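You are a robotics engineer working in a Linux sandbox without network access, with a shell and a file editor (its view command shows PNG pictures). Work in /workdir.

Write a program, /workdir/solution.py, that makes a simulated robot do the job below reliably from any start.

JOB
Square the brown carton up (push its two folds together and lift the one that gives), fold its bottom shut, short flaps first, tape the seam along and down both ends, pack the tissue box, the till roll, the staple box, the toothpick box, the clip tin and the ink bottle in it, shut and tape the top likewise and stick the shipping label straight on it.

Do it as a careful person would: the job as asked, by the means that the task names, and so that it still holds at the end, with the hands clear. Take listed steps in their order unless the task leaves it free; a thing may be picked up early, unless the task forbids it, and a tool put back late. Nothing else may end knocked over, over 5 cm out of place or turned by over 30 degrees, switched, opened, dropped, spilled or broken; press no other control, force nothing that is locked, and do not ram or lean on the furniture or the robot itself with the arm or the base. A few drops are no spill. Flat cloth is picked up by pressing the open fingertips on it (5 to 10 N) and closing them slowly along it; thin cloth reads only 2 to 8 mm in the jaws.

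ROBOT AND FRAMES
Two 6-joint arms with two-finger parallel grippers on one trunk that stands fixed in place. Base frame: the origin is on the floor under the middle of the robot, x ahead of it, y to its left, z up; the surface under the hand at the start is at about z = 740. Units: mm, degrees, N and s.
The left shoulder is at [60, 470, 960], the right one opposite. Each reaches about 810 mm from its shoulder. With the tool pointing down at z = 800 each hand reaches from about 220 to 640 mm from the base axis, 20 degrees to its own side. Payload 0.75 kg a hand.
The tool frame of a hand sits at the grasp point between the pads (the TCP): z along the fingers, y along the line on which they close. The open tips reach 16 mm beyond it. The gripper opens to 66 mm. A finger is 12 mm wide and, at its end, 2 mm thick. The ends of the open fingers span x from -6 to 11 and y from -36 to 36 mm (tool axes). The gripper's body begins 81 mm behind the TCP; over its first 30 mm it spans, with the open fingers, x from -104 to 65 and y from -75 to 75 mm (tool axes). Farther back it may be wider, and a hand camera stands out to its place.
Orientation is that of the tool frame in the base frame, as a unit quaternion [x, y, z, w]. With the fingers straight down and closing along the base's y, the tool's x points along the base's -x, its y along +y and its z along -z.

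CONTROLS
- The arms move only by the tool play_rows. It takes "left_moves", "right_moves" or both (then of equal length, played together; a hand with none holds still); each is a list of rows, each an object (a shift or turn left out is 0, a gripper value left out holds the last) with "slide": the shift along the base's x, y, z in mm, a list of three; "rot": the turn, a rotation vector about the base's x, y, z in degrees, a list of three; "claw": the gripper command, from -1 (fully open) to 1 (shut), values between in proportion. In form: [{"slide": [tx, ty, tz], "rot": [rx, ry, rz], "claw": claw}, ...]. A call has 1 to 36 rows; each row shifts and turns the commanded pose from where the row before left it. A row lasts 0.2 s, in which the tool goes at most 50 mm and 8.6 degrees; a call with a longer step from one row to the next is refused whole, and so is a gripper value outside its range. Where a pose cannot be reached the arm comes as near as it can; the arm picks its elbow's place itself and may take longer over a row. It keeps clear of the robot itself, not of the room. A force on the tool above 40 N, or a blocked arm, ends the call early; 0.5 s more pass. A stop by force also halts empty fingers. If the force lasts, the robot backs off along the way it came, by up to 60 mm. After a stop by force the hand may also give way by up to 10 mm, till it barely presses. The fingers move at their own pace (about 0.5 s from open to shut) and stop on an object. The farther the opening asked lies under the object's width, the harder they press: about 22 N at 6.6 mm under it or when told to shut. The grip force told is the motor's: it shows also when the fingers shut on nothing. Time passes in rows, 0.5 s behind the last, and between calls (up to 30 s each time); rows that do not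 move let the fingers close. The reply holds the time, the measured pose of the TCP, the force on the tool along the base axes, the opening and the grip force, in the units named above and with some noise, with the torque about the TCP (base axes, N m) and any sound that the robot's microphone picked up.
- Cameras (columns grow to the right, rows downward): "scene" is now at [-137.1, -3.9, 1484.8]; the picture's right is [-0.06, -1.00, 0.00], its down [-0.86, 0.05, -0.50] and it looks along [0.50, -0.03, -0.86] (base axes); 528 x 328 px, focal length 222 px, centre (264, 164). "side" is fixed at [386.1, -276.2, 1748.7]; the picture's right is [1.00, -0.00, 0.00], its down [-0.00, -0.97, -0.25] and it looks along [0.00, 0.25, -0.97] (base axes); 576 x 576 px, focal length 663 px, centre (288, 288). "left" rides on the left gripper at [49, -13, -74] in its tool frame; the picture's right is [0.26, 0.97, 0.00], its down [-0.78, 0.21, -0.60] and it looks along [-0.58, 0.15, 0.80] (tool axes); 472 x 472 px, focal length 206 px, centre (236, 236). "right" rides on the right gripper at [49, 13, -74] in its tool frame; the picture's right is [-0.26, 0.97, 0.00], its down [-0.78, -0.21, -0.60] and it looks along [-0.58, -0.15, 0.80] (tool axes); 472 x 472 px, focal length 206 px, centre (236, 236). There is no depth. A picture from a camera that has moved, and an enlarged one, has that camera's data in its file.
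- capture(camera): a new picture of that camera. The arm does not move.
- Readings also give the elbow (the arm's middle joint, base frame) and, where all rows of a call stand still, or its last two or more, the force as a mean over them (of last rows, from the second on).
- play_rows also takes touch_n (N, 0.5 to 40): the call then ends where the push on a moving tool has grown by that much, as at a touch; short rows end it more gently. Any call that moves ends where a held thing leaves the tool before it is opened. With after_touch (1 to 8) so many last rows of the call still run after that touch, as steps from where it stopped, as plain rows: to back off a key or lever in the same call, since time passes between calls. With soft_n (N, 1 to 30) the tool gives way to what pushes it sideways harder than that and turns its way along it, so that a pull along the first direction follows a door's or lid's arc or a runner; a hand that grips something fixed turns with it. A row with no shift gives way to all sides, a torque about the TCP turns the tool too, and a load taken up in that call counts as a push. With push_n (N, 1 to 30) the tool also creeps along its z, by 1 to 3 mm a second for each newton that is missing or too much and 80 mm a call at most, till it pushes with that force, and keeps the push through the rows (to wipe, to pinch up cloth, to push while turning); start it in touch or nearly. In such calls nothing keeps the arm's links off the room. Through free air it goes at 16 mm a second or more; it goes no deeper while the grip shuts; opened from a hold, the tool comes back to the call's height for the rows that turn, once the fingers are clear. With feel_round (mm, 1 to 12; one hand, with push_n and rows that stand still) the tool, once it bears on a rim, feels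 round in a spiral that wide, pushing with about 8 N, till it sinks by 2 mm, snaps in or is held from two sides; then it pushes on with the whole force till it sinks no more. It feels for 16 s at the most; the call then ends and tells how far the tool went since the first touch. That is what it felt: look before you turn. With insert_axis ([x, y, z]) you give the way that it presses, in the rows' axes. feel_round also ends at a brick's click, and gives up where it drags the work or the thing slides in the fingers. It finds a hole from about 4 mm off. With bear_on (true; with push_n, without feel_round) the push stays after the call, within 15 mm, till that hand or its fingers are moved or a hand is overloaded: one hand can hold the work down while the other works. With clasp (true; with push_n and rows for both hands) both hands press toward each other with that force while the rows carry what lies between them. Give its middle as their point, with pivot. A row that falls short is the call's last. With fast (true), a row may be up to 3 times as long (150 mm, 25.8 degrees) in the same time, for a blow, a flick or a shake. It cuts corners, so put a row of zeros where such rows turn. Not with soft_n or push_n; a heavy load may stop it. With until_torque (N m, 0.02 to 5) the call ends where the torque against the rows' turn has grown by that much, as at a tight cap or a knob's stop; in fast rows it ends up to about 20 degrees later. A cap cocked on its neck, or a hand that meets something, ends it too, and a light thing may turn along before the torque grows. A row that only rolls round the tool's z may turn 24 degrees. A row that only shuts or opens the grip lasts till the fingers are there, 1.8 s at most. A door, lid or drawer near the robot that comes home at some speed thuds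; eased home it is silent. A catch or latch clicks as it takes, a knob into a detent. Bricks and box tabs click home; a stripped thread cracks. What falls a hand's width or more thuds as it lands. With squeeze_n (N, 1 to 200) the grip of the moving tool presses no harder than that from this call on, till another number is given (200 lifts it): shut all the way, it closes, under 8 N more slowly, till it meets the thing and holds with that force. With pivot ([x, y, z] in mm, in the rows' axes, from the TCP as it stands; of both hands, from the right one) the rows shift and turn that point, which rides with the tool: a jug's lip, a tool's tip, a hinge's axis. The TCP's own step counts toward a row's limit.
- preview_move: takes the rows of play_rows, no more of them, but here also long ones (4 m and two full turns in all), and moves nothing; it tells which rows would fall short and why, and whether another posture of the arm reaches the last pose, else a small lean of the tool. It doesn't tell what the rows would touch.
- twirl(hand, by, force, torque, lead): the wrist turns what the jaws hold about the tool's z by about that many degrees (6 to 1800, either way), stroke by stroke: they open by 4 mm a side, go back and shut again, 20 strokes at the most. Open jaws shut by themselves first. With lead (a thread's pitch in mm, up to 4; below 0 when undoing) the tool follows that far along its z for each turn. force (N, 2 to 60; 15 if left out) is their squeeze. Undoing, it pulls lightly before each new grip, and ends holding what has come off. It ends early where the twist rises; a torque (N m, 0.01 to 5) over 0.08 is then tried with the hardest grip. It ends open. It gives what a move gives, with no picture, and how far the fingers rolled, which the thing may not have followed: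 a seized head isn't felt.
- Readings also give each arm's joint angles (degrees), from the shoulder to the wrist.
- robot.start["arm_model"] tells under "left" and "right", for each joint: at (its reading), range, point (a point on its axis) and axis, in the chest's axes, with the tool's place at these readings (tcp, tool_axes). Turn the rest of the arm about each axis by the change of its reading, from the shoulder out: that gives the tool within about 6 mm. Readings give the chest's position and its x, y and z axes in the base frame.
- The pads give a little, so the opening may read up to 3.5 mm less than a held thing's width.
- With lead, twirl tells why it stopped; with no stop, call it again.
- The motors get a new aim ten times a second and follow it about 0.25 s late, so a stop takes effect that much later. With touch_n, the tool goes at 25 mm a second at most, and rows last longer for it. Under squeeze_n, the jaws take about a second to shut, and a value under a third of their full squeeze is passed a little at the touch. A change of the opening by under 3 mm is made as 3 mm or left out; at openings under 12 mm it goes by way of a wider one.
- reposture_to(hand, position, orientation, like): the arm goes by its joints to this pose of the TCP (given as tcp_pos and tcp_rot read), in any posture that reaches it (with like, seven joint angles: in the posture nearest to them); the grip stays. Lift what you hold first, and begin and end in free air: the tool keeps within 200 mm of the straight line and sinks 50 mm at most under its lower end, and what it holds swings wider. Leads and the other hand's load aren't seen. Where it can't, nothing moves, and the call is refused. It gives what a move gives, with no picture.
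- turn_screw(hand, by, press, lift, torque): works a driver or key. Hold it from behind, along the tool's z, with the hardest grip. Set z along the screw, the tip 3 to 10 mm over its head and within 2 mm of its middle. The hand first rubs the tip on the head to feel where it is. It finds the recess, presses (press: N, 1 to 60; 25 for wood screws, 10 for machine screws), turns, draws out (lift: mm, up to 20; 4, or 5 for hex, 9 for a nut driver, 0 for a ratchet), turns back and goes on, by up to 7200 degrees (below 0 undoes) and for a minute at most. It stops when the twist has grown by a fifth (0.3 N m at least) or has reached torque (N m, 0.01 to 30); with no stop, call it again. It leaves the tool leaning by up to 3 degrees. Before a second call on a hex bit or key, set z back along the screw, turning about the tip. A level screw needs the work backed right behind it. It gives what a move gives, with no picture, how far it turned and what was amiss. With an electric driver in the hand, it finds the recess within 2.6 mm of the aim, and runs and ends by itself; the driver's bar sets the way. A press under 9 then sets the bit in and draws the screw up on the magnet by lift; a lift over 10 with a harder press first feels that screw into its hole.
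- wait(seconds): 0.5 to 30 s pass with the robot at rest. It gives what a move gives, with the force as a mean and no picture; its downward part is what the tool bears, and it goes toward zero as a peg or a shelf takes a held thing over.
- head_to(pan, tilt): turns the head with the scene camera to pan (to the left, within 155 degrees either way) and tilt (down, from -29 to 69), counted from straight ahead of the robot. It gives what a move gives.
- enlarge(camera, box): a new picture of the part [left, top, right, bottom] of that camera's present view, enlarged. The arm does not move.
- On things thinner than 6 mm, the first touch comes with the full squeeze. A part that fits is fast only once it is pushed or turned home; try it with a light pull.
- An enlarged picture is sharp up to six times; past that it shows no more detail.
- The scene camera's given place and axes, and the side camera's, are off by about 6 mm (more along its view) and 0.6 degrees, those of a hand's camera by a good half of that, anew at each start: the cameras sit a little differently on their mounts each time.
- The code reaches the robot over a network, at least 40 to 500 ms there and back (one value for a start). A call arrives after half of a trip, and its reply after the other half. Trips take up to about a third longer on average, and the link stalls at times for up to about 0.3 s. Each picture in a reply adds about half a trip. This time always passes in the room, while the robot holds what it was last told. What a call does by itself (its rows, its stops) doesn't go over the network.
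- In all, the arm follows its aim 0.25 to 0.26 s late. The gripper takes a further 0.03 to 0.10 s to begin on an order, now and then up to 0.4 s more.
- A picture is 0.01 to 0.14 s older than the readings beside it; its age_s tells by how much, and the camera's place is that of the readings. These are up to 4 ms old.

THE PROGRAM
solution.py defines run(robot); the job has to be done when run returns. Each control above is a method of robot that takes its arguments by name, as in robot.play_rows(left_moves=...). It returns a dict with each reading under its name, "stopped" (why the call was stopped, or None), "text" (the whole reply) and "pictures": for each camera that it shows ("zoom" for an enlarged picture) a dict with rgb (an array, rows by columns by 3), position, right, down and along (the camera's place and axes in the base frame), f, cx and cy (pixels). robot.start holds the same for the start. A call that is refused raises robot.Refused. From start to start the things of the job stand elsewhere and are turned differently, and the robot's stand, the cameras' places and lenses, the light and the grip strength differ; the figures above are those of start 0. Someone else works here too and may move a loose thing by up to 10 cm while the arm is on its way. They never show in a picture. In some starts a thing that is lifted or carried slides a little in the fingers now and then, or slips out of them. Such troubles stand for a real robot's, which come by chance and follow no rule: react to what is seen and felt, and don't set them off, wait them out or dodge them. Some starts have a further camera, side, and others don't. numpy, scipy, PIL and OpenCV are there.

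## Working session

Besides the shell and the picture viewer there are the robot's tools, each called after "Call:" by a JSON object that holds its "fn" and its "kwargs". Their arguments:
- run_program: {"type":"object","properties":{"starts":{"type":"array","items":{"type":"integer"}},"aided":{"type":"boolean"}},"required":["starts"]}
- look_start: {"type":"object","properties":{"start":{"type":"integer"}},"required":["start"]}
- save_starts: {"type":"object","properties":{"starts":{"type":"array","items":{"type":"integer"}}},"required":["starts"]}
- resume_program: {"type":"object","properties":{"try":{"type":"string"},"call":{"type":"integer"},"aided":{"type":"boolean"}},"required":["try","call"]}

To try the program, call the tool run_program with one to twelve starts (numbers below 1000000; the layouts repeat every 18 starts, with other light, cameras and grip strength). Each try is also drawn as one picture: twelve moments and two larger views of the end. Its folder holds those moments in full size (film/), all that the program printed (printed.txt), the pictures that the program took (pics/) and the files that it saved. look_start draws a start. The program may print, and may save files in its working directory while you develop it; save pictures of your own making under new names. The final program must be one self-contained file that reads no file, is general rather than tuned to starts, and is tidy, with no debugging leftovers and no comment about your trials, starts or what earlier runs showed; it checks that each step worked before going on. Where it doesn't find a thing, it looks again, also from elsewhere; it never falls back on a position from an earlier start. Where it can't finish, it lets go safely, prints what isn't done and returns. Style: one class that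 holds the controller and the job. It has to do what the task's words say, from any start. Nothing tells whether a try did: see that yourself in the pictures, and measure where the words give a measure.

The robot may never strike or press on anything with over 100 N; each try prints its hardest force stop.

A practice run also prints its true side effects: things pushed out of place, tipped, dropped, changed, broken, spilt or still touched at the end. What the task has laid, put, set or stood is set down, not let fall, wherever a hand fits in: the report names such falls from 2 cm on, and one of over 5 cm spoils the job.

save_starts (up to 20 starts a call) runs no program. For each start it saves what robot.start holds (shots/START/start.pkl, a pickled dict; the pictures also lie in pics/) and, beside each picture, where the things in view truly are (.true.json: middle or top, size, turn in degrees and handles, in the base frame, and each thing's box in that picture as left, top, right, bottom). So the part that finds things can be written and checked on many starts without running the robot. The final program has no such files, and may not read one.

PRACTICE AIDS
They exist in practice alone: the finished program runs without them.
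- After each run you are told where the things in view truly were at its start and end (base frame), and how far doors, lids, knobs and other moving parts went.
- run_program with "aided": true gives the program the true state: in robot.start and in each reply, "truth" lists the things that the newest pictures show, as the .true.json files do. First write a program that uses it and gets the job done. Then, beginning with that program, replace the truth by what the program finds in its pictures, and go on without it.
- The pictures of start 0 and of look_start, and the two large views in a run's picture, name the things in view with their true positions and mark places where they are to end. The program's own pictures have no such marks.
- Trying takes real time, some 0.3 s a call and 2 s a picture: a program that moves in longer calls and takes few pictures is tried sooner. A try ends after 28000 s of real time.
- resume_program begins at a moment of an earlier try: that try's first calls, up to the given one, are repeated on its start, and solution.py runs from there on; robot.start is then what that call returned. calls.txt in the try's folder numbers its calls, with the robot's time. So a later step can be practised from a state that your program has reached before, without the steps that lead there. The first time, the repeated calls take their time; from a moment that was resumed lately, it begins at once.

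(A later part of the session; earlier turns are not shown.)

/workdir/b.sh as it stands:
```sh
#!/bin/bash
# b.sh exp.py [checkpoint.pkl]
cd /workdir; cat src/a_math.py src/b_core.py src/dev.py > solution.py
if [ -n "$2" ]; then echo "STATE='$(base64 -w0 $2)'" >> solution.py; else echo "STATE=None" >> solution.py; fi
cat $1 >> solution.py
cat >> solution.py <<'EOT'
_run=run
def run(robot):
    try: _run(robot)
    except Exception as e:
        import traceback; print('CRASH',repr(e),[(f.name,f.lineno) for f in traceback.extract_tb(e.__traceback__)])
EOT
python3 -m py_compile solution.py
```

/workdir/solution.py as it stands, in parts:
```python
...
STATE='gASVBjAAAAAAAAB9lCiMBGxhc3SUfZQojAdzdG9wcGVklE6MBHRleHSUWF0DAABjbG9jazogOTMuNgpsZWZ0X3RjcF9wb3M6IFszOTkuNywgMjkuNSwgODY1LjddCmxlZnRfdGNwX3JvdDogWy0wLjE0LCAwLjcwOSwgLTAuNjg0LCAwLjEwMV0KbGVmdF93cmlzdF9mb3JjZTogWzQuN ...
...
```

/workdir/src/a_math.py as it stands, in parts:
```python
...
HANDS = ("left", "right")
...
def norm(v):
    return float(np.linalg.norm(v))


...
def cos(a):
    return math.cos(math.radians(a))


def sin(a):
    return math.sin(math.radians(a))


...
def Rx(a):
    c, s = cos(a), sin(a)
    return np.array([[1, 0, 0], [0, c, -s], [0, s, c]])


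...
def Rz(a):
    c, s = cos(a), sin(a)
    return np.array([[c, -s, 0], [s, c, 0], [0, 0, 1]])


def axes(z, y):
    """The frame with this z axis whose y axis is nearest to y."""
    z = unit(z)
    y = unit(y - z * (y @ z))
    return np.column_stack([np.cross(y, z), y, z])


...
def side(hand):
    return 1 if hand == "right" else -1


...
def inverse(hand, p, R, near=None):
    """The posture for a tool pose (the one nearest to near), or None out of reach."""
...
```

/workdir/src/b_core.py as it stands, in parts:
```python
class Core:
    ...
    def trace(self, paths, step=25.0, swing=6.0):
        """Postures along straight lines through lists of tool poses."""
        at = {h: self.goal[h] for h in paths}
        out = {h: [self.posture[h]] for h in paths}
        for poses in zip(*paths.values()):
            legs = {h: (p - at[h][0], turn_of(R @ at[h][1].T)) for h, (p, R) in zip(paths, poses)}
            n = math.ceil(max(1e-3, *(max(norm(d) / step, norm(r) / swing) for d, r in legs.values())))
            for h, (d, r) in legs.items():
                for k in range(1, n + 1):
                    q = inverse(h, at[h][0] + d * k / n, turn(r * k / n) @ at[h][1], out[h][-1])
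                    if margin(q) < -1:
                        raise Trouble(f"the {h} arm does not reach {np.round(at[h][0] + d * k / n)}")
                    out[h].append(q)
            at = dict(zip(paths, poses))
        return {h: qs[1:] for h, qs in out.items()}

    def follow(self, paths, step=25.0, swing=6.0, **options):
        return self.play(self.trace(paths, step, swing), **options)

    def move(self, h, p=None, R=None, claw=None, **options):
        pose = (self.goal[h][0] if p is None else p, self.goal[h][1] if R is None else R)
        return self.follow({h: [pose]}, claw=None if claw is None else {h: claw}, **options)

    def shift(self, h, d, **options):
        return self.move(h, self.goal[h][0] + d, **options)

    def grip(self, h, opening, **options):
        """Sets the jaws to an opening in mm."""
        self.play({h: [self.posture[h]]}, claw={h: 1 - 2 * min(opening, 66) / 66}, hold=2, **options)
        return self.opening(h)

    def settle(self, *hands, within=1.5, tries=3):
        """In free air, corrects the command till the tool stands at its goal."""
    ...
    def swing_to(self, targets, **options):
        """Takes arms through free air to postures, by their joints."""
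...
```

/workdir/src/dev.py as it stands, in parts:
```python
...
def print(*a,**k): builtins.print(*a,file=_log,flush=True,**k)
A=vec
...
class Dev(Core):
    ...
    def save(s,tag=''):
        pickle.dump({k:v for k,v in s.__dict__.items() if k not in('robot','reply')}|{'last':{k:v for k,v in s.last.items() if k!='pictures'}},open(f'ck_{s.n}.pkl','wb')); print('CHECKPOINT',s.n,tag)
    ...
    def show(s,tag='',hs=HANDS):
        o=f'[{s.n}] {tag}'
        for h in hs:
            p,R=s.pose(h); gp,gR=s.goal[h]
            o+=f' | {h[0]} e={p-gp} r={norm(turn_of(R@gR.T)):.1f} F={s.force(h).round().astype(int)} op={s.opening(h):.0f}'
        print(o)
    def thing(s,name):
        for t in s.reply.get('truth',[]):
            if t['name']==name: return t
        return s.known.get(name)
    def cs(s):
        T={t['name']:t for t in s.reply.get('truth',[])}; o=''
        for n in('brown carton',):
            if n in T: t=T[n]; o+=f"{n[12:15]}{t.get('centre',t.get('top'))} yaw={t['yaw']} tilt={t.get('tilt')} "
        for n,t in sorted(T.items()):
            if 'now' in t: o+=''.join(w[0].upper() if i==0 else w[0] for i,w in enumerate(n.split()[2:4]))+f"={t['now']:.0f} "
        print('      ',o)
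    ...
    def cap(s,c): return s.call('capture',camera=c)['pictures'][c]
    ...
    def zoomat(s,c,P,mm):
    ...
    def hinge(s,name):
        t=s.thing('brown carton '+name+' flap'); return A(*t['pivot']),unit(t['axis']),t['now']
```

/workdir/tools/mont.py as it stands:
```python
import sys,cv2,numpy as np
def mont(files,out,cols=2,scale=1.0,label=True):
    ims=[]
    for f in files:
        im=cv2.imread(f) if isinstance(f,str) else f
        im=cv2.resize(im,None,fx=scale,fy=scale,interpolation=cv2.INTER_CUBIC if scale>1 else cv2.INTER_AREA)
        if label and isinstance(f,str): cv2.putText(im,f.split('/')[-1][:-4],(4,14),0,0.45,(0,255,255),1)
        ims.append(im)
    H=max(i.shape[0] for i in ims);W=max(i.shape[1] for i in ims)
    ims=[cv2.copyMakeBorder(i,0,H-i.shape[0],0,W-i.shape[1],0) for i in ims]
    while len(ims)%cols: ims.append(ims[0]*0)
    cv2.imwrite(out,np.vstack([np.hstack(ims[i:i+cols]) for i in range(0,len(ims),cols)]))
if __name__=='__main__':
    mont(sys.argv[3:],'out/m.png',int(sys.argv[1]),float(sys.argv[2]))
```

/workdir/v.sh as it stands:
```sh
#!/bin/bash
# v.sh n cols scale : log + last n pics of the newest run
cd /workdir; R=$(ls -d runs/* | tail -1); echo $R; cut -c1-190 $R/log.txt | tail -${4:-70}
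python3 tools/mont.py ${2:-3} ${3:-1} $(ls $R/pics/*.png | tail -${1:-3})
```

Call:
{"fn": "resume_program", "kwargs": {"try": "runs/025_start0", "call": 69, "aided": true}}

```text
start 0: the program ran to its end; ended at 128 s after 21 calls; force stops 0; side effects: none; picture: runs/026_start0/film.png
truly, at the start (base frame, mm): brown carton middle [420.0, -77.0, 742.0], turned -102.0 degrees; tissue box middle [375.0, 215.0, 768.0], turned 78.0 degrees; brown carton inside top [376.0, -68.0, 823.0], turned -102.0 degrees; till roll middle [528.0, 184.0, 776.0], turned -12.0 degrees; staple box middle [355.0, 120.0, 761.0], turned 78.0 degrees; toothpick box middle [508.0, 88.0, 763.0], turned 78.0 degrees; clip tin middle [432.0, 104.0, 762.0], turned -12.0 degrees; ink bottle middle [451.0, 199.0, 779.0], turned -12.0 degrees; shipping label middle [474.0, 312.0, 823.0], turned -12.0 degrees; goods board middle [458.0, 233.0, 744.0], turned -12.0 degrees; label feeder middle [479.0, 337.0, 785.0], turned -12.0 degrees; brown carton left bottom flap middle [340.0, -34.0, 748.0], turned to 0.0 degrees (shut 90.0, open 0.0); brown carton front bottom flap middle [331.0, -58.0, 742.0], turned to 0.0 degrees (shut 90.0, open 0.0); brown carton back bottom flap middle [297.0, -214.0, 751.0], turned to 0.0 degrees (shut 90.0, open 0.0); brown carton left wall middle [425.0, -52.0, 748.0], turned to 2.0 degrees (shut 90.0, open 0.0); brown carton back wall middle [386.0, -233.0, 751.0], turned to 178.0 degrees (shut 90.0, open 0.0)
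truly, at the end (base frame, mm): brown carton middle [403.0, -24.0, 871.0], turned -127.0 degrees; tissue box middle [375.0, 215.0, 768.0], turned 78.0 degrees; brown carton inside top [468.0, -73.0, 916.0], turned -127.0 degrees; till roll middle [528.0, 184.0, 776.0], turned -12.0 degrees; staple box middle [355.0, 120.0, 761.0], turned 78.0 degrees; toothpick box middle [508.0, 89.0, 763.0], turned 78.0 degrees; clip tin middle [432.0, 104.0, 762.0], turned -12.0 degrees; ink bottle middle [451.0, 199.0, 779.0], turned -12.0 degrees; shipping label middle [474.0, 312.0, 823.0], turned -12.0 degrees; brown carton right bottom flap middle [409.0, -151.0, 959.0], turned to 1.4 degrees (shut 90.0, open 0.0); brown carton front bottom flap middle [403.0, -24.0, 963.0], turned to 0.1 degrees (shut 90.0, open 0.0); brown carton left bottom flap middle [538.0, 19.0, 959.0], turned to 0.0 degrees (shut 90.0, open 0.0); brown carton right wall middle [409.0, -152.0, 871.0], turned to 96.0 degrees (shut 90.0, open 0.0); brown carton back bottom flap middle [543.0, -109.0, 963.0], turned to 0.0 degrees (shut 90.0, open 0.0); brown carton left wall middle [538.0, 19.0, 871.0], turned to 96.0 degrees (shut 90.0, open 0.0); brown carton back wall middle [543.0, -109.0, 871.0], turned to 84.0 degrees (shut 90.0, open 0.0)
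truly, parts that move: brown carton left bottom flap turns from 90 (shut) to 0 (open) degrees: 0 at the start, 0 to 0 on the way, 0 at the end; brown carton front bottom flap turns from 90 (shut) to 0 (open) degrees: 0 at the start, 0 to 0.1 on the way, 0.1 at the end; brown carton back bottom flap turns from 90 (shut) to 0 (open) degrees: 0 at the start, 0 to 0 on the way, 0 at the end; brown carton left wall turns from 90 (shut) to 0 (open) degrees: 2 at the start, 2 to 135 on the way, 96 at the end; brown carton back wall turns from 90 (shut) to 0 (open) degrees: 178 at the start, 45 to 178 on the way, 84 at the end; brown carton right wall turns from 90 (shut) to 0 (open) degrees: 109 at the start, 91.9 to 135 on the way, 96 at the end; brown carton left top flap turns from 90 (shut) to 0 (open) degrees: 0 at the start, 0 to 0 on the way, 0 at the end; brown carton right top flap turns from 90 (shut) to 0 (open) degrees: -0 at the start, -0 to -0 on the way, -0 at the end
```

```bash
cd /workdir && ./v.sh 2 2 1
```

```text
runs/026_start0
       [354.0, -79.0, 871.0] yaw=-131.0 tilt=90 Bb=0 Bw=81 Fb=0 Lb=0 Lw=99 Rb=-0 Rw=99 
[ 355. -203.  918.] [-0.9  0.5  0. ] [ 0.5  0.9 -0. ]
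[40.8  1.8 90.9  0.  87.3 72. ] [ -9.2 -12.3 142.6  97.   81.8 -40.8]
10
       [368.0, -58.0, 871.0] yaw=-131.0 tilt=90 Bb=0 Bw=87 Fb=0 Lb=0 Rb=1 Rt=-0 Rw=93 
30
       [380.0, -40.0, 871.0] yaw=-132.0 tilt=90 Bb=0 Bw=88 Fb=0 Lb=0 Rb=3 Rt=-0 Rw=92 
50
       [395.0, -21.0, 871.0] yaw=-132.0 tilt=90 Bb=0 Bw=88 Fb=0 Lb=0 Rb=3 Rt=-0 Rw=92 
70
       [397.0, -20.0, 871.0] yaw=-131.0 tilt=90 Bb=0 Bw=81 Fb=0 Lb=0 Rb=8 Rt=-0 Rw=99 
90
       [400.0, -17.0, 875.0] yaw=-131.0 tilt=90 Bb=0 Bw=81 Fb=0 Lb=0 Rb=4 Rt=-0 Rw=99 
60
       [400.0, -21.0, 873.0] yaw=-129.0 tilt=90 Bb=0 Bw=83 Fb=0 Lb=0 Rb=2 Rt=-0 Rw=97 
30
       [400.0, -23.0, 871.0] yaw=-129.0 tilt=90 Bb=0 Bw=83 Fb=0 Lb=0 Rb=1 Rt=-0 Rw=97 
90
       [403.0, -18.0, 876.0] yaw=-129.0 tilt=90 Bb=0 Bw=83 Fb=0 Lb=0 Rb=4 Rt=-0 Rw=97 
110
       [401.0, -22.0, 871.0] yaw=-129.0 tilt=90 Bb=0 Bw=82 Fb=0 Lb=0 Rb=8 Rt=-0 Rw=98 
130
       [401.0, -22.0, 871.0] yaw=-129.0 tilt=90 Bb=0 Bw=82 Fb=0 Lb=0 Rb=2 Rt=-0 Rw=98 
145
       [401.0, -22.0, 871.0] yaw=-129.0 tilt=90 Bb=0 Bw=82 Fb=0 Lb=0 Rb=-2 Rt=-0 Rw=98 
110
       [401.0, -22.0, 871.0] yaw=-129.0 tilt=90 Bb=0 Bw=82 Fb=0 Lb=0 Rb=8 Rt=-0 Rw=98 
80
       [405.0, -17.0, 876.0] yaw=-128.0 tilt=90 Bb=0 Bw=83 Fb=0 Lb=0 Rb=2 Rt=-0 Rw=97 
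50
       [403.0, -24.0, 871.0] yaw=-127.0 tilt=90 Bb=0 Bw=84 Fb=0 Lb=0 Rb=1 Rt=-0 Rw=96 
       [403.0, -24.0, 871.0] yaw=-127.0 tilt=90 Bb=0 Bw=84 Fb=0 Lb=0 Lw=96 Rb=1 Rw=96 
[538.  19. 918.] [ 0.9 -0.5  0. ] [-0.5 -0.9  0. ]
None [43.8 16.7 66.1  0.  97.2 75. ]
CRASH TypeError("unsupported operand type(s) for -: 'NoneType' and 'float'") [('run', 357), ('run', 348), ('swing_to', 273)]
```

View /workdir/out/m.png

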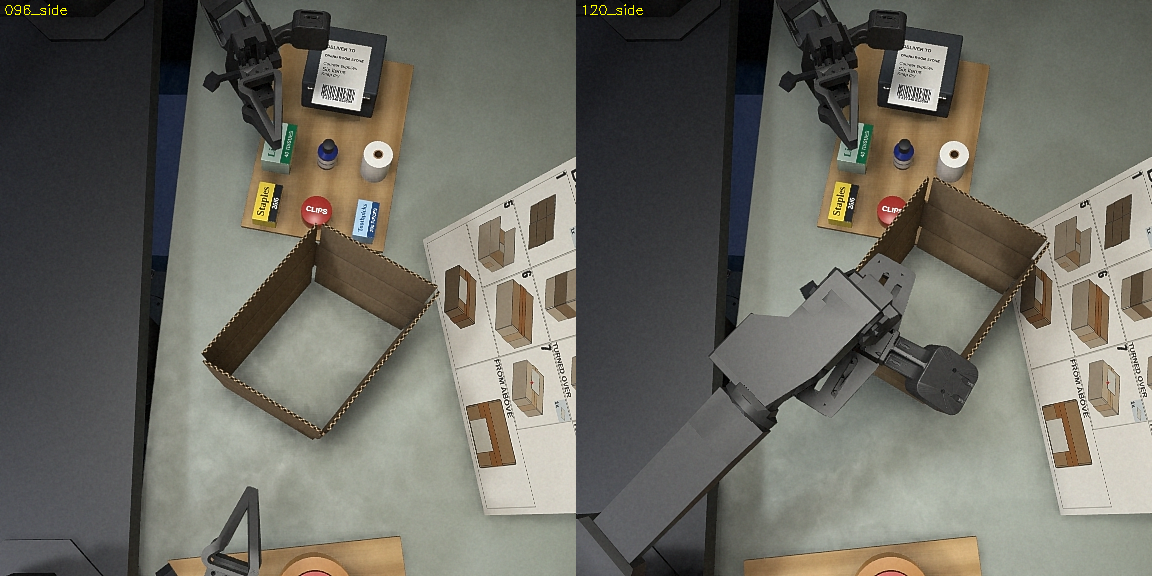

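```bash
cd /workdir && cat > e.py <<'EOF'
def run(robot):
    b=Dev(robot,STATE); h='right'
    b.point={h:A(0,0,16) for h in HANDS}; tip=lambda R,p:(p-R[:,2]*16,R)
    b.follow({'left':[(b.goal['left'][0]+A(-30,80,150),b.goal['left'][1])],h:[(b.goal[h][0]+A(-60,-30,200),b.goal[h][1])]},step=40)
    b.cap('side'); b.cs()
    H,a,_=b.hinge('right bottom'); n=np.cross(a,Z); print(H,a,n)
    RR=lambda t:axes(-Z*cos(t)-n*sin(t),n); R=RR(0)
    b.swing_to({h:inverse(h,*tip(R,H+Z*110))},claw={h:0})
    b.move(h,*tip(R,H-n*2+Z*70)); b.settle(h); b.grip(h,0); b.show(); b.cs(); b.save()
    for ang in (10,25,40,55):
        b.push[h]=-Z*2
        b.move(h,*tip(RR(ang*.7),H+(n*sin(ang)+Z*cos(ang))*70+(Z*sin(ang)-n*cos(ang))*2),step=8); b.show(ang); b.cs()
    b.push[h]=Z*0; b.grip(h,40)
    for ang in (70,90):
        R=RR(30); b.move(h,*tip(R,H+(n*sin(ang)+Z*cos(ang))*68+(Z*sin(ang)-n*cos(ang))*4+R[:,1]*20),step=8); b.show(ang); b.cs()
    b.zoomat('scene',A(420,-130,900),200); b.cs(); b.save()
EOF
python3 - <<'EOF'
s=open('/workdir/e.py').read()
i=s.index("    b.push[h]=Z*0; b.grip(h,40)")
s=s[:i]+'''    b.push[h]=Z*0; b.grip(h,30); b.cs()
    b.shift(h,-b.goal[h][1][:,2]*40); b.cs(); R=RR(0)
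    b.move(h,*tip(R,H-n*15+Z*100),claw=1); b.cs(); b.move(h,*tip(R,H-n*5+Z*66))
    for ang in (30,50,70,90,60,30,90,110,130,145,110,80,50):
        r=np.interp(ang,[0,70,130],[65,62,48])
        b.move(h,*tip(R,H+(n*sin(ang)+Z*cos(ang))*r+(Z*sin(ang)-n*cos(ang))*5),step=8); print(ang); b.cs()
    b.zoomat('scene',A(420,-130,900),200); b.cs(); b.save()
'''
open('/workdir/e.py','w').write(s)
EOF
./b.sh e.py runs/025_start0/ck_69.pkl
```

```text
(no output)
```

Call:
{"fn": "resume_program", "kwargs": {"try": "runs/025_start0", "call": 69, "aided": true}}

```text
start 0: the program ran to its end; ended at 109 s after 9 calls; force stops 0; side effects: tc carton right bottom is still touched; picture: runs/027_start0/film.png
truly, at the start (base frame, mm): brown carton middle [420.0, -77.0, 742.0], turned -102.0 degrees; tissue box middle [375.0, 215.0, 768.0], turned 78.0 degrees; brown carton inside top [376.0, -68.0, 823.0], turned -102.0 degrees; till roll middle [528.0, 184.0, 776.0], turned -12.0 degrees; staple box middle [355.0, 120.0, 761.0], turned 78.0 degrees; toothpick box middle [508.0, 88.0, 763.0], turned 78.0 degrees; clip tin middle [432.0, 104.0, 762.0], turned -12.0 degrees; ink bottle middle [451.0, 199.0, 779.0], turned -12.0 degrees; shipping label middle [474.0, 312.0, 823.0], turned -12.0 degrees; goods board middle [458.0, 233.0, 744.0], turned -12.0 degrees; label feeder middle [479.0, 337.0, 785.0], turned -12.0 degrees; brown carton left bottom flap middle [340.0, -34.0, 748.0], turned to 0.0 degrees (shut 90.0, open 0.0); brown carton front bottom flap middle [331.0, -58.0, 742.0], turned to 0.0 degrees (shut 90.0, open 0.0); brown carton back bottom flap middle [297.0, -214.0, 751.0], turned to 0.0 degrees (shut 90.0, open 0.0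); brown carton left wall middle [425.0, -52.0, 748.0], turned to 2.0 degrees (shut 90.0, open 0.0); brown carton back wall middle [386.0, -233.0, 751.0], turned to 178.0 degrees (shut 90.0, open 0.0)
truly, at the end (base frame, mm): brown carton middle [357.0, -70.0, 871.0], turned -128.0 degrees; tissue box middle [375.0, 215.0, 768.0], turned 78.0 degrees; brown carton inside top [421.0, -121.0, 916.0], turned -128.0 degrees; till roll middle [528.0, 184.0, 776.0], turned -12.0 degrees; staple box middle [355.0, 120.0, 761.0], turned 78.0 degrees; toothpick box middle [508.0, 88.0, 763.0], turned 78.0 degrees; clip tin middle [432.0, 104.0, 762.0], turned -12.0 degrees; ink bottle middle [451.0, 199.0, 779.0], turned -12.0 degrees; shipping label middle [474.0, 312.0, 823.0], turned -12.0 degrees; brown carton right bottom flap middle [371.0, -180.0, 954.0], turned to 29.3 degrees (shut 90.0, open 0.0); brown carton front bottom flap middle [356.0, -69.0, 963.0], turned to -1.4 degrees (shut 90.0, open 0.0); brown carton back bottom flap middle [496.0, -156.0, 963.0], turned to 0.0 degrees (shut 90.0, open 0.0); brown carton right wall middle [360.0, -197.0, 871.0], turned to 96.9 degrees (shut 90.0, open 0.0); brown carton back wall middle [496.0, -156.0, 871.0], turned to 83.1 degrees (shut 90.0, open 0.0); brown carton left bottom flap middle [493.0, -29.0, 959.0], turned to 0.0 degrees (shut 90.0, open 0.0); brown carton left wall middle [493.0, -29.0, 871.0], turned to 96.9 degrees (shut 90.0, open 0.0)
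truly, parts that move: brown carton left bottom flap turns from 90 (shut) to 0 (open) degrees: 0 at the start, 0 to 0 on the way, 0 at the end; brown carton front bottom flap turns from 90 (shut) to 0 (open) degrees: 0 at the start, -1.4 to 0.1 on the way, -1.4 at the end; brown carton back bottom flap turns from 90 (shut) to 0 (open) degrees: 0 at the start, 0 to 0 on the way, 0 at the end; brown carton left wall turns from 90 (shut) to 0 (open) degrees: 2 at the start, 2 to 99.4 on the way, 96.9 at the end; brown carton back wall turns from 90 (shut) to 0 (open) degrees: 178 at the start, 80.6 to 178 on the way, 83.1 at the end; brown carton right wall turns from 90 (shut) to 0 (open) degrees: 99.4 at the start, 96.9 to 99.4 on the way, 96.9 at the end; brown carton right bottom flap turns from 90 (shut) to 0 (open) degrees: -0 at the start, -0.1 to 29.3 on the way, 29.3 at the end; brown carton right top flap turns from 90 (shut) to 0 (open) degrees: -0 at the start, -0 to -0 on the way, -0 at the end
```

```bash
cd /workdir && ./v.sh 1 1 1
```

```text
runs/027_start0
       [354.0, -79.0, 871.0] yaw=-131.0 tilt=90 Bb=0 Bw=81 Fb=0 Lb=0 Lw=99 Rb=-0 Rw=99 
[ 355. -203.  918.] [-0.9  0.5  0. ] [ 0.5  0.9 -0. ]
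[75]  | l e=[-2.7  1.9 -1. ] r=1.0 F=[ 5 -5 -6] op=23 | r e=[0.3 0.6 0.5] r=0.6 F=[2 1 4] op=3
       [354.0, -79.0, 871.0] yaw=-131.0 tilt=90 Bb=0 Bw=81 Fb=0 Lb=0 Rb=-0 Rt=-0 Rw=99 
CHECKPOINT 75 
[76] 10 | l e=[-2.7  1.9 -1. ] r=1.0 F=[ 5 -5 -5] op=23 | r e=[-0.6 -1.2  0.2] r=0.3 F=[-6 -6  0] op=3
       [353.0, -76.0, 871.0] yaw=-129.0 tilt=90 Bb=0 Bw=82 Fb=0 Lb=0 Rb=7 Rt=-0 Rw=98 
[77] 25 | l e=[-2.7  1.9 -1. ] r=1.0 F=[ 6 -5 -6] op=23 | r e=[ 0.  -3.2  2.2] r=0.6 F=[ -8 -10   2] op=3
       [356.0, -71.0, 871.0] yaw=-128.0 tilt=90 Bb=0 Bw=83 Fb=0 Lb=0 Rb=16 Rt=-0 Rw=97 
[78] 40 | l e=[-2.7  1.9 -1. ] r=1.0 F=[ 5 -4 -5] op=23 | r e=[ 0.3 -2.9  5.3] r=0.5 F=[ -9 -12   5] op=3
       [357.0, -70.0, 871.0] yaw=-128.0 tilt=90 Bb=0 Bw=83 Fb=-1 Lb=0 Lw=97 Rb=29 Rw=97 
CRASH Trouble('the right arm does not reach [ 387. -151.  977.]') [('run', 359), ('run', 349), ('move', 246), ('follow', 242), ('trace', 236)]
```

```bash
cd /workdir && cat > e.py <<'EOF'
def run(robot):
    b=Dev(robot,STATE)
    pt=A(-6,0,16); tip=lambda R,p:(p-R@pt,R)
    P={h:b.goal[h][0]+b.goal[h][1]@pt for h in HANDS}; half=norm(P['left']-P['right'])/2
    def go(c,yaw,roll,tl,tr,F,half=half):
        M=Rz(yaw)@Rx(-roll); u,v,w=M.T
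        b.push={'left':u*F,'right':-u*F}
        b.follow({'left':[tip(axes(-w*cos(tl)+u*sin(tl),v),c-u*half)],'right':[tip(axes(-w*cos(tr)-u*sin(tr),-v),c+u*half)]},step=12,swing=5)
    go(A(410,-130,975),-42,90,90,135,4)
    c=A(410,-130,876)
    go(c,-42,90,90,135,3); b.cs()
    go(c,-42,90,90,110,0,150); b.cs()
    b.follow({h:[(b.goal[h][0]+Z*120,b.goal[h][1])] for h in HANDS},claw={h:1 for h in HANDS})
    b.cap('side'); b.cs()
    pt=A(0,0,16); b.point={h:pt for h in HANDS}
    H={};N={};R={}
    for h in HANDS:
        H[h],a,_=b.hinge(h+' bottom'); n=N[h]=np.cross(a,Z); R[h]=axes(-Z*cos(25)+n*sin(25),n*side(h)); print(H[h],n)
    qs={h:inverse(h,*tip(R[h],H[h]-N[h]*60+Z*70)) for h in HANDS}; print(qs,b.posture)
    b.swing_to(qs); b.follow({h:[tip(R[h],H[h]-N[h]*12+Z*60)] for h in HANDS}); b.settle(*HANDS); b.cs(); b.save()
    for ang in (10,30,50,70,90,70,50,30,60,90,105,120,135,110,80,50):
        r=np.interp(ang,[0,90,130],[58,55,42])
        b.follow({h:[tip(R[h],H[h]+(N[h]*sin(ang)+Z*cos(ang))*r+(Z*sin(ang)-N[h]*cos(ang))*5)] for h in HANDS},step=8); b.show(ang); b.cs()
    b.zoomat('scene',A(420,-130,900),200); b.cs(); b.save()
EOF
./b.sh e.py runs/025_start0/ck_62.pkl
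```

```text
(no output)
```

Call:
{"fn": "resume_program", "kwargs": {"try": "runs/025_start0", "call": 62, "aided": true}}

```text
start 0: the program ran to its end; ended at 85 s after 0 calls; force stops 0; side effects: tc carton is still touched; tc carton right is still touched; picture: runs/028_start0/film.png
truly, at the start (base frame, mm): brown carton middle [420.0, -77.0, 742.0], turned -102.0 degrees; tissue box middle [375.0, 215.0, 768.0], turned 78.0 degrees; brown carton inside top [376.0, -68.0, 823.0], turned -102.0 degrees; till roll middle [528.0, 184.0, 776.0], turned -12.0 degrees; staple box middle [355.0, 120.0, 761.0], turned 78.0 degrees; toothpick box middle [508.0, 88.0, 763.0], turned 78.0 degrees; clip tin middle [432.0, 104.0, 762.0], turned -12.0 degrees; ink bottle middle [451.0, 199.0, 779.0], turned -12.0 degrees; shipping label middle [474.0, 312.0, 823.0], turned -12.0 degrees; goods board middle [458.0, 233.0, 744.0], turned -12.0 degrees; label feeder middle [479.0, 337.0, 785.0], turned -12.0 degrees; brown carton left bottom flap middle [340.0, -34.0, 748.0], turned to 0.0 degrees (shut 90.0, open 0.0); brown carton front bottom flap middle [331.0, -58.0, 742.0], turned to 0.0 degrees (shut 90.0, open 0.0); brown carton back bottom flap middle [297.0, -214.0, 751.0], turned to 0.0 degrees (shut 90.0, open 0.0); brown carton left wall middle [425.0, -52.0, 748.0], turned to 2.0 degrees (shut 90.0, open 0.0); brown carton back wall middle [386.0, -233.0, 751.0], turned to 178.0 degrees (shut 90.0, open 0.0)
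truly, at the end (base frame, mm): brown carton middle [319.0, -111.0, 968.0], turned -143.0 degrees; tissue box middle [375.0, 215.0, 768.0], turned 78.0 degrees; brown carton inside top [369.0, -177.0, 1012.0], turned -143.0 degrees; till roll middle [528.0, 184.0, 776.0], turned -12.0 degrees; staple box middle [355.0, 120.0, 761.0], turned 78.0 degrees; toothpick box middle [508.0, 88.0, 763.0], turned 78.0 degrees; clip tin middle [432.0, 104.0, 762.0], turned -12.0 degrees; ink bottle middle [451.0, 199.0, 779.0], turned -12.0 degrees; shipping label middle [474.0, 312.0, 823.0], turned -12.0 degrees; brown carton right wall middle [316.0, -189.0, 968.0], turned to 135.0 degrees (shut 90.0, open 0.0); brown carton left wall middle [484.0, -59.0, 966.0], turned to 135.0 degrees (shut 90.0, open 0.0); brown carton right bottom flap middle [317.0, -189.0, 1055.0], turned to -0.0 degrees (shut 90.0, open 0.0); brown carton back wall middle [480.0, -136.0, 965.0], turned to 45.0 degrees (shut 90.0, open 0.0); brown carton right top flap middle [314.0, -189.0, 880.0], turned to -0.0 degrees (shut 90.0, open 0.0); brown carton left bottom flap middle [485.0, -59.0, 1053.0], turned to 0.0 degrees (shut 90.0, open 0.0); brown carton left top flap middle [482.0, -59.0, 878.0], turned to 0.0 degrees (shut 90.0, open 0.0)
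truly, parts that move: brown carton left bottom flap turns from 90 (shut) to 0 (open) degrees: 0 at the start, 0 to 0 on the way, 0 at the end; brown carton front bottom flap turns from 90 (shut) to 0 (open) degrees: 0 at the start, 0 to 0 on the way, 0 at the end; brown carton back bottom flap turns from 90 (shut) to 0 (open) degrees: 0 at the start, 0 to 0 on the way, 0 at the end; brown carton left wall turns from 90 (shut) to 0 (open) degrees: 2 at the start, 2 to 135 on the way, 135 at the end; brown carton back wall turns from 90 (shut) to 0 (open) degrees: 178 at the start, 45 to 178 on the way, 45 at the end; brown carton right wall turns from 90 (shut) to 0 (open) degrees: 109 at the start, 109 to 135 on the way, 135 at the end; brown carton left top flap turns from 90 (shut) to 0 (open) degrees: 0 at the start, 0 to 0 on the way, 0 at the end; brown carton right top flap turns from 90 (shut) to 0 (open) degrees: -0 at the start, -0 to -0 on the way, -0 at the end
```

```bash
cd /workdir && ./v.sh 2 2 1
```

```text
runs/028_start0
CRASH Trouble('the left arm does not reach [367. -56. 975.]') [('run', 364), ('run', 346), ('go', 345), ('follow', 242), ('trace', 236)]
```

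View /workdir/out/m.png

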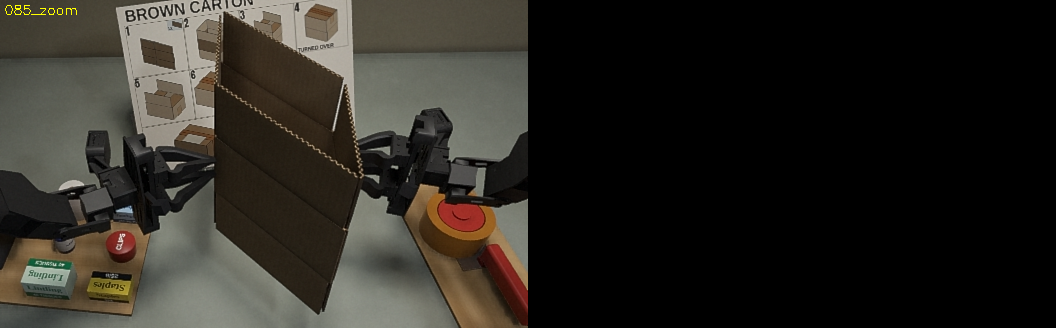

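```bash
cd /workdir && sed -i 's/-42,90,90,/-42,90,60,/g' e.py && sed -i 's/raise Trouble(f"the {h} arm does not reach {np.round(at\[h\]\[0\] + d \* k \/ n)}")/raise Trouble(f"the {h} arm does not reach {np.round(at[h][0] + d * k \/ n)} {q}")/' src/b_core.py && ./b.sh e.py runs/025_start0/ck_62.pkl
```

```text
(no output)
```

Call:
{"fn": "resume_program", "kwargs": {"try": "runs/025_start0", "call": 62, "aided": true}}

```text
start 0: the program ran to its end; ended at 125 s after 26 calls; force stops 0; side effects: none; picture: runs/029_start0/film.png
truly, at the start (base frame, mm): brown carton middle [420.0, -77.0, 742.0], turned -102.0 degrees; tissue box middle [375.0, 215.0, 768.0], turned 78.0 degrees; brown carton inside top [376.0, -68.0, 823.0], turned -102.0 degrees; till roll middle [528.0, 184.0, 776.0], turned -12.0 degrees; staple box middle [355.0, 120.0, 761.0], turned 78.0 degrees; toothpick box middle [508.0, 88.0, 763.0], turned 78.0 degrees; clip tin middle [432.0, 104.0, 762.0], turned -12.0 degrees; ink bottle middle [451.0, 199.0, 779.0], turned -12.0 degrees; shipping label middle [474.0, 312.0, 823.0], turned -12.0 degrees; goods board middle [458.0, 233.0, 744.0], turned -12.0 degrees; label feeder middle [479.0, 337.0, 785.0], turned -12.0 degrees; brown carton left bottom flap middle [340.0, -34.0, 748.0], turned to 0.0 degrees (shut 90.0, open 0.0); brown carton front bottom flap middle [331.0, -58.0, 742.0], turned to 0.0 degrees (shut 90.0, open 0.0); brown carton back bottom flap middle [297.0, -214.0, 751.0], turned to 0.0 degrees (shut 90.0, open 0.0); brown carton left wall middle [425.0, -52.0, 748.0], turned to 2.0 degrees (shut 90.0, open 0.0); brown carton back wall middle [386.0, -233.0, 751.0], turned to 178.0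 degrees (shut 90.0, open 0.0)
truly, at the end (base frame, mm): brown carton middle [323.0, -141.0, 871.0], turned -83.0 degrees; tissue box middle [375.0, 215.0, 768.0], turned 78.0 degrees; brown carton inside top [404.0, -132.0, 916.0], turned -83.0 degrees; till roll middle [528.0, 184.0, 776.0], turned -12.0 degrees; staple box middle [355.0, 120.0, 761.0], turned 78.0 degrees; toothpick box middle [508.0, 88.0, 763.0], turned 78.0 degrees; clip tin middle [432.0, 104.0, 762.0], turned -12.0 degrees; ink bottle middle [451.0, 199.0, 779.0], turned -12.0 degrees; shipping label middle [474.0, 312.0, 823.0], turned -12.0 degrees; brown carton left bottom flap middle [397.0, -58.0, 937.0], turned to 62.1 degrees (shut 90.0, open 0.0); brown carton right bottom flap middle [411.0, -200.0, 939.0], turned to 60.0 degrees (shut 90.0, open 0.0); brown carton left wall middle [392.0, -22.0, 871.0], turned to 92.1 degrees (shut 90.0, open 0.0); brown carton front bottom flap middle [322.0, -141.0, 963.0], turned to -1.5 degrees (shut 90.0, open 0.0); brown carton right wall middle [417.0, -235.0, 871.0], turned to 92.1 degrees (shut 90.0, open 0.0); brown carton back bottom flap middle [486.0, -116.0, 963.0], turned to -1.5 degrees (shut 90.0, open 0.0); brown carton back wall middle [485.0, -116.0, 871.0], turned to 87.9 degrees (shut 90.0, open 0.0)
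truly, parts that move: brown carton left bottom flap turns from 90 (shut) to 0 (open) degrees: 0 at the start, 0 to 120.8 on the way, 62.1 at the end; brown carton front bottom flap turns from 90 (shut) to 0 (open) degrees: 0 at the start, -6.7 to 0.1 on the way, -1.5 at the end; brown carton back bottom flap turns from 90 (shut) to 0 (open) degrees: 0 at the start, -6.9 to 0 on the way, -1.5 at the end; brown carton left wall turns from 90 (shut) to 0 (open) degrees: 2 at the start, 2 to 135 on the way, 92.1 at the end; brown carton back wall turns from 90 (shut) to 0 (open) degrees: 178 at the start, 45 to 178 on the way, 87.9 at the end; brown carton right wall turns from 90 (shut) to 0 (open) degrees: 135 at the start, 92.1 to 135 on the way, 92.1 at the end; brown carton right bottom flap turns from 90 (shut) to 0 (open) degrees: -0 at the start, -0 to 116 on the way, 60 at the end; brown carton right top flap turns from 90 (shut) to 0 (open) degrees: -0 at the start, -0 to -0 on the way, -0 at the end
```

```bash
cd /workdir && ./v.sh 2 2 1
```

```text
runs/029_start0
       [345.0, -187.0, 872.0] yaw=-88.0 tilt=90 Bw=45 Lb=0 Lt=0 Lw=135 Rb=-0 Rt=-0 Rw=135 
       [327.0, -151.0, 871.0] yaw=-81.0 tilt=90 Bw=80 Lb=0 Lt=0 Lw=100 Rb=-0 Rt=-0 Rw=100 
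       [327.0, -151.0, 871.0] yaw=-81.0 tilt=90 Bb=0 Bw=80 Fb=0 Lb=0 Lw=100 Rb=-0 Rw=100 
[387. -19. 918.] [ 0.3 -0.9  0. ]
[ 421. -230.  918.] [-0.3  0.9  0. ]
{'left': array([51.1, 17.5, 81. ,  9.9, 58.2, 66.2]), 'right': array([13.3, 12.9, 87.7, 25.1, 82.6, -9.3])} {'left': array([ 60.7,  17.8, 122.7, 165.5,  51.4, -80.8]), 'right': array([  4.8,
       [327.0, -151.0, 871.0] yaw=-81.0 tilt=90 Bb=0 Bw=80 Fb=0 Lb=0 Lw=100 Rb=-0 Rw=100 
CHECKPOINT 71 
[72] 10 | l e=[2.3 2.  0.7] r=0.5 F=[-8 12 -3] op=0 | r e=[ 3.5 -5.   2.5] r=1.0 F=[ 4 -2  2] op=0
       [328.0, -150.0, 871.0] yaw=-81.0 tilt=90 Bb=0 Bw=81 Fb=0 Lb=6 Lw=99 Rb=4 Rw=99 
[73] 30 | l e=[5.3 4.8 2.8] r=0.8 F=[-9 17  1] op=0 | r e=[  8.2 -12.7   2.8] r=1.7 F=[ 0 -8  5] op=0
       [331.0, -150.0, 871.0] yaw=-82.0 tilt=90 Bb=-2 Bw=80 Fb=-1 Lb=22 Lw=100 Rb=16 Rw=100 
[74] 50 | l e=[5.8 4.2 4.9] r=0.9 F=[-9 16  1] op=0 | r e=[ 10.5 -12.6   6.3] r=2.0 F=[ 2 -6  8] op=0
       [331.0, -150.0, 871.0] yaw=-82.0 tilt=90 Bb=-6 Bw=80 Fb=-4 Lb=40 Lw=100 Rb=34 Rw=100 
[75] 70 | l e=[4.5 1.5 9.5] r=0.9 F=[-8 15  4] op=0 | r e=[ 11.9 -11.5   8.6] r=2.3 F=[ 3 -5  9] op=0
       [331.0, -150.0, 871.0] yaw=-82.0 tilt=90 Bb=-7 Bw=83 Fb=-7 Lb=55 Lw=97 Rb=54 Rw=97 
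[76] 90 | l e=[-0.6 -4.3 13.4] r=1.7 F=[ 0  0 11] op=0 | r e=[12.1 -7.5 10.7] r=2.4 F=[ 4 -3 10] op=0
       [328.0, -147.0, 871.0] yaw=-81.0 tilt=90 Bb=-4 Bw=87 Fb=-4 Lb=73 Lw=93 Rb=75 Rw=93 
[77] 70 | l e=[-2.9 -4.2 -0.5] r=0.3 F=[ 1 -3 -1] op=0 | r e=[ 6.5 -6.3  1.9] r=1.2 F=[ 1 -2 -3] op=0
       [323.0, -144.0, 871.0] yaw=-82.0 tilt=90 Bb=-2 Bw=87 Fb=-2 Lb=67 Lw=93 Rb=64 Rw=93 
[78] 50 | l e=[-1.8 -3.3 -2.7] r=0.3 F=[ 10 -16   2] op=0 | r e=[ 4.  -4.1  0.9] r=0.9 F=[ 1  0 -5] op=0
       [323.0, -142.0, 871.0] yaw=-83.0 tilt=90 Bb=-2 Bw=87 Fb=-2 Lb=50 Lw=93 Rb=46 Rw=93 
[79] 30 | l e=[-1.7 -3.2 -5.5] r=0.4 F=[ 10 -14   3] op=0 | r e=[ 2.8 -2.5  1.2] r=0.7 F=[ 2  2 -4] op=0
       [323.0, -142.0, 871.0] yaw=-83.0 tilt=90 Bb=-2 Bw=87 Fb=-2 Lb=36 Lw=93 Rb=37 Rw=93 
[80] 60 | l e=[ 0.1 -0.1  1.6] r=0.2 F=[-10  15  -2] op=0 | r e=[ 5.2 -5.   2.6] r=1.0 F=[2 0 5] op=0
       [325.0, -142.0, 871.0] yaw=-83.0 tilt=90 Bb=-2 Bw=86 Fb=-2 Lb=54 Lw=94 Rb=53 Rw=94 
[81] 90 | l e=[ 0.8 -2.6  9.1] r=1.0 F=[-1  4  7] op=0 | r e=[ 8.4 -4.   8.5] r=1.9 F=[ 3 -1  8] op=0
       [326.0, -142.0, 871.0] yaw=-83.0 tilt=90 Bb=-2 Bw=87 Fb=-2 Lb=77 Lw=93 Rb=77 Rw=93 
[82] 105 | l e=[-1.4 -5.3  7.5] r=1.3 F=[  8 -14   5] op=0 | r e=[4.5 1.7 7.4] r=1.1 F=[2 4 6] op=0
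       [324.0, -142.0, 871.0] yaw=-83.0 tilt=90 Bb=-2 Bw=88 Fb=-2 Lb=93 Lw=92 Rb=92 Rw=92 
[83] 120 | l e=[-2.9 -8.2  8.3] r=1.5 F=[  8 -16   4] op=0 | r e=[0.3 7.4 6.7] r=1.2 F=[0 4 6] op=0
       [322.0, -142.0, 871.0] yaw=-83.0 tilt=90 Bb=-2 Bw=88 Fb=-2 Lb=105 Lw=92 Rb=104 Rw=92 
[84] 135 | l e=[-3.4 -8.7  6.3] r=1.3 F=[  8 -15   3] op=0 | r e=[0.1 7.  5.7] r=0.8 F=[-1  3  5] op=0
       [322.0, -142.0, 871.0] yaw=-83.0 tilt=90 Bb=-2 Bw=88 Fb=-2 Lb=121 Lw=92 Rb=116 Rw=92 
[85] 110 | l e=[-1.9 -2.9  4.2] r=0.7 F=[-9 13  0] op=0 | r e=[ 5.3 -3.3  2.9] r=1.1 F=[ 1 -1 -4] op=0
       [324.0, -142.0, 871.0] yaw=-83.0 tilt=90 Bb=-2 Bw=88 Fb=-2 Lb=102 Lw=92 Rb=102 Rw=92 
[86] 80 | l e=[-0.3  0.3  0.5] r=0.4 F=[-10  15  -2] op=0 | r e=[ 4.4 -4.5  0.1] r=0.7 F=[ 1 -1 -3] op=0
       [324.0, -142.0, 871.0] yaw=-83.0 tilt=90 Bb=-2 Bw=88 Fb=-2 Lb=75 Lw=92 Rb=76 Rw=92 
[87] 50 | l e=[-0.8 -1.1 -4.9] r=0.5 F=[  8 -15   1] op=0 | r e=[ 1.1 -2.2  0.5] r=0.6 F=[-1  0 -4] op=0
       [323.0, -141.0, 871.0] yaw=-83.0 tilt=90 Bb=-2 Bw=88 Fb=-2 Lb=62 Lw=92 Rb=60 Rw=92 
       [323.0, -141.0, 871.0] yaw=-83.0 tilt=90 Bb=-2 Bw=88 Fb=-2 Lb=62 Lw=92 Rb=60 Rw=92 
CHECKPOINT 88 
```

```bash
cd /workdir
cat > e.py <<'EOF'
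def run(robot):
    b=Dev(robot,STATE)
    tip=lambda R,p:(p-R[:,2]*16,R)
    t=b.thing('brown carton inside'); O=A(*t['top'][:2],918); C=Rz(t['yaw']); u,v=C[:,0],C[:,1]
    W=lambda a,c,z: O+C@A(a,c,z)
    RL=axes(-Z*cos(20)+u*sin(20),-u); RR=axes(-Z*cos(35)-u*sin(35),u); print(RL[:,0]@v,RR[:,0]@v,b.goal['left'][1][:,0]@v,b.goal['right'][1][:,0]@v)
    RL=axes(-Z*cos(20)+u*sin(20),u); RR=axes(-Z*cos(35)-u*sin(35),-u)
    arc=lambda s,c,r,a,off=5:W(s*(105-r*sin(a)+off*cos(a)),c,r*cos(a)+off*sin(a))
    L=lambda a:tip(RL,arc(-1,-32,72,a)+RL[:,1]*34); Rr=lambda a:tip(RR,arc(1,30,42,a))
    b.follow({h:[(b.goal[h][0]+Z*70,b.goal[h][1])] for h in HANDS})
    qs={'left':inverse('left',L(50)[0]+Z*70,RL),'right':inverse('right',Rr(50)[0]+Z*70,RR)}; print(qs)
    b.swing_to(qs,claw={'left':-1})
    b.follow({'left':[L(50)],'right':[Rr(50)]})
    b.follow({'left':[L(a) for a in(60,65,70,85,100,108)],'right':[Rr(a) for a in(70,90,108,108,108,108)]},step=8); b.show(); b.cs()
    b.follow({'right':[Rr(80),(Rr(80)[0]+Z*100+u*30,RR)]}); b.show(); b.cs(); b.zoomat('scene',O,170); b.save()
    RB=axes(-Z*cos(15)-u*sin(15),-u)
    arcl=lambda s,c,r,a,off=8:W(c,s*(80-r*sin(a)+off*cos(a)),3.5+r*cos(a)+(off-5)*sin(a))
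    b.follow({'right':[tip(RB,arcl(1,80,60,-20)+Z*60),tip(RB,arcl(1,80,60,-10))]})
    for a in(15,40,65,95):
        b.move('right',*tip(RB,arcl(1,80,58,a)),step=8); b.show(a); b.cs()
    b.zoomat('scene',O,170); b.save()
EOF
./b.sh e.py runs/029_start0/ck_88.pkl
```

```text
(no output)
```

Call:
{"fn": "resume_program", "kwargs": {"try": "runs/029_start0", "call": 88, "aided": true}}

```text
start 0: the program ran to its end; ended at 127 s after 1 calls; force stops 0; side effects: none; picture: runs/030_start0/film.png
truly, at the start (base frame, mm): brown carton middle [420.0, -77.0, 742.0], turned -102.0 degrees; tissue box middle [375.0, 215.0, 768.0], turned 78.0 degrees; brown carton inside top [376.0, -68.0, 823.0], turned -102.0 degrees; till roll middle [528.0, 184.0, 776.0], turned -12.0 degrees; staple box middle [355.0, 120.0, 761.0], turned 78.0 degrees; toothpick box middle [508.0, 88.0, 763.0], turned 78.0 degrees; clip tin middle [432.0, 104.0, 762.0], turned -12.0 degrees; ink bottle middle [451.0, 199.0, 779.0], turned -12.0 degrees; shipping label middle [474.0, 312.0, 823.0], turned -12.0 degrees; goods board middle [458.0, 233.0, 744.0], turned -12.0 degrees; label feeder middle [479.0, 337.0, 785.0], turned -12.0 degrees; brown carton left bottom flap middle [340.0, -34.0, 748.0], turned to 0.0 degrees (shut 90.0, open 0.0); brown carton front bottom flap middle [331.0, -58.0, 742.0], turned to 0.0 degrees (shut 90.0, open 0.0); brown carton back bottom flap middle [297.0, -214.0, 751.0], turned to 0.0 degrees (shut 90.0, open 0.0); brown carton left wall middle [425.0, -52.0, 748.0], turned to 2.0 degrees (shut 90.0, open 0.0); brown carton back wall middle [386.0, -233.0, 751.0], turned to 178.0 degrees (shut 90.0, open 0.0)
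truly, at the end (base frame, mm): brown carton middle [323.0, -141.0, 871.0], turned -83.0 degrees; tissue box middle [375.0, 215.0, 768.0], turned 78.0 degrees; brown carton inside top [404.0, -132.0, 916.0], turned -83.0 degrees; till roll middle [528.0, 184.0, 776.0], turned -12.0 degrees; staple box middle [355.0, 120.0, 761.0], turned 78.0 degrees; toothpick box middle [508.0, 88.0, 763.0], turned 78.0 degrees; clip tin middle [432.0, 104.0, 762.0], turned -12.0 degrees; ink bottle middle [451.0, 199.0, 779.0], turned -12.0 degrees; shipping label middle [474.0, 312.0, 823.0], turned -12.0 degrees; brown carton right bottom flap middle [411.0, -200.0, 939.0], turned to 60.0 degrees (shut 90.0, open 0.0); brown carton left bottom flap middle [397.0, -58.0, 937.0], turned to 62.1 degrees (shut 90.0, open 0.0); brown carton front bottom flap middle [322.0, -141.0, 963.0], turned to -1.5 degrees (shut 90.0, open 0.0); brown carton back bottom flap middle [486.0, -116.0, 963.0], turned to -1.5 degrees (shut 90.0, open 0.0); brown carton left wall middle [392.0, -22.0, 871.0], turned to 92.1 degrees (shut 90.0, open 0.0); brown carton right wall middle [417.0, -235.0, 871.0], turned to 92.1 degrees (shut 90.0, open 0.0); brown carton back wall middle [485.0, -116.0, 871.0], turned to 87.9 degrees (shut 90.0, open 0.0)
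truly, parts that move: brown carton left bottom flap turns from 90 (shut) to 0 (open) degrees: 0 at the start, 0 to 120.8 on the way, 62.1 at the end; brown carton front bottom flap turns from 90 (shut) to 0 (open) degrees: 0 at the start, -6.7 to 0.1 on the way, -1.5 at the end; brown carton back bottom flap turns from 90 (shut) to 0 (open) degrees: 0 at the start, -6.9 to 0 on the way, -1.5 at the end; brown carton left wall turns from 90 (shut) to 0 (open) degrees: 2 at the start, 2 to 135 on the way, 92.1 at the end; brown carton back wall turns from 90 (shut) to 0 (open) degrees: 178 at the start, 45 to 178 on the way, 87.9 at the end; brown carton right wall turns from 90 (shut) to 0 (open) degrees: 135 at the start, 92.1 to 135 on the way, 92.1 at the end; brown carton right bottom flap turns from 90 (shut) to 0 (open) degrees: -0 at the start, -0 to 116 on the way, 60 at the end; brown carton right top flap turns from 90 (shut) to 0 (open) degrees: -0 at the start, -0 to -0 on the way, -0 at the end
```

```bash
cd /workdir && ./v.sh 2 2 1.3
```

```text
runs/030_start0
-1.0 1.0 -0.9795201422048375 -0.9795201422048376
{'left': None, 'right': array([19.8, 13.1, 85.2, 35.2, 75.9,  5.8])}
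CRASH TypeError("unsupported operand type(s) for -: 'NoneType' and 'float'") [('run', 361), ('run', 349), ('swing_to', 273)]
```

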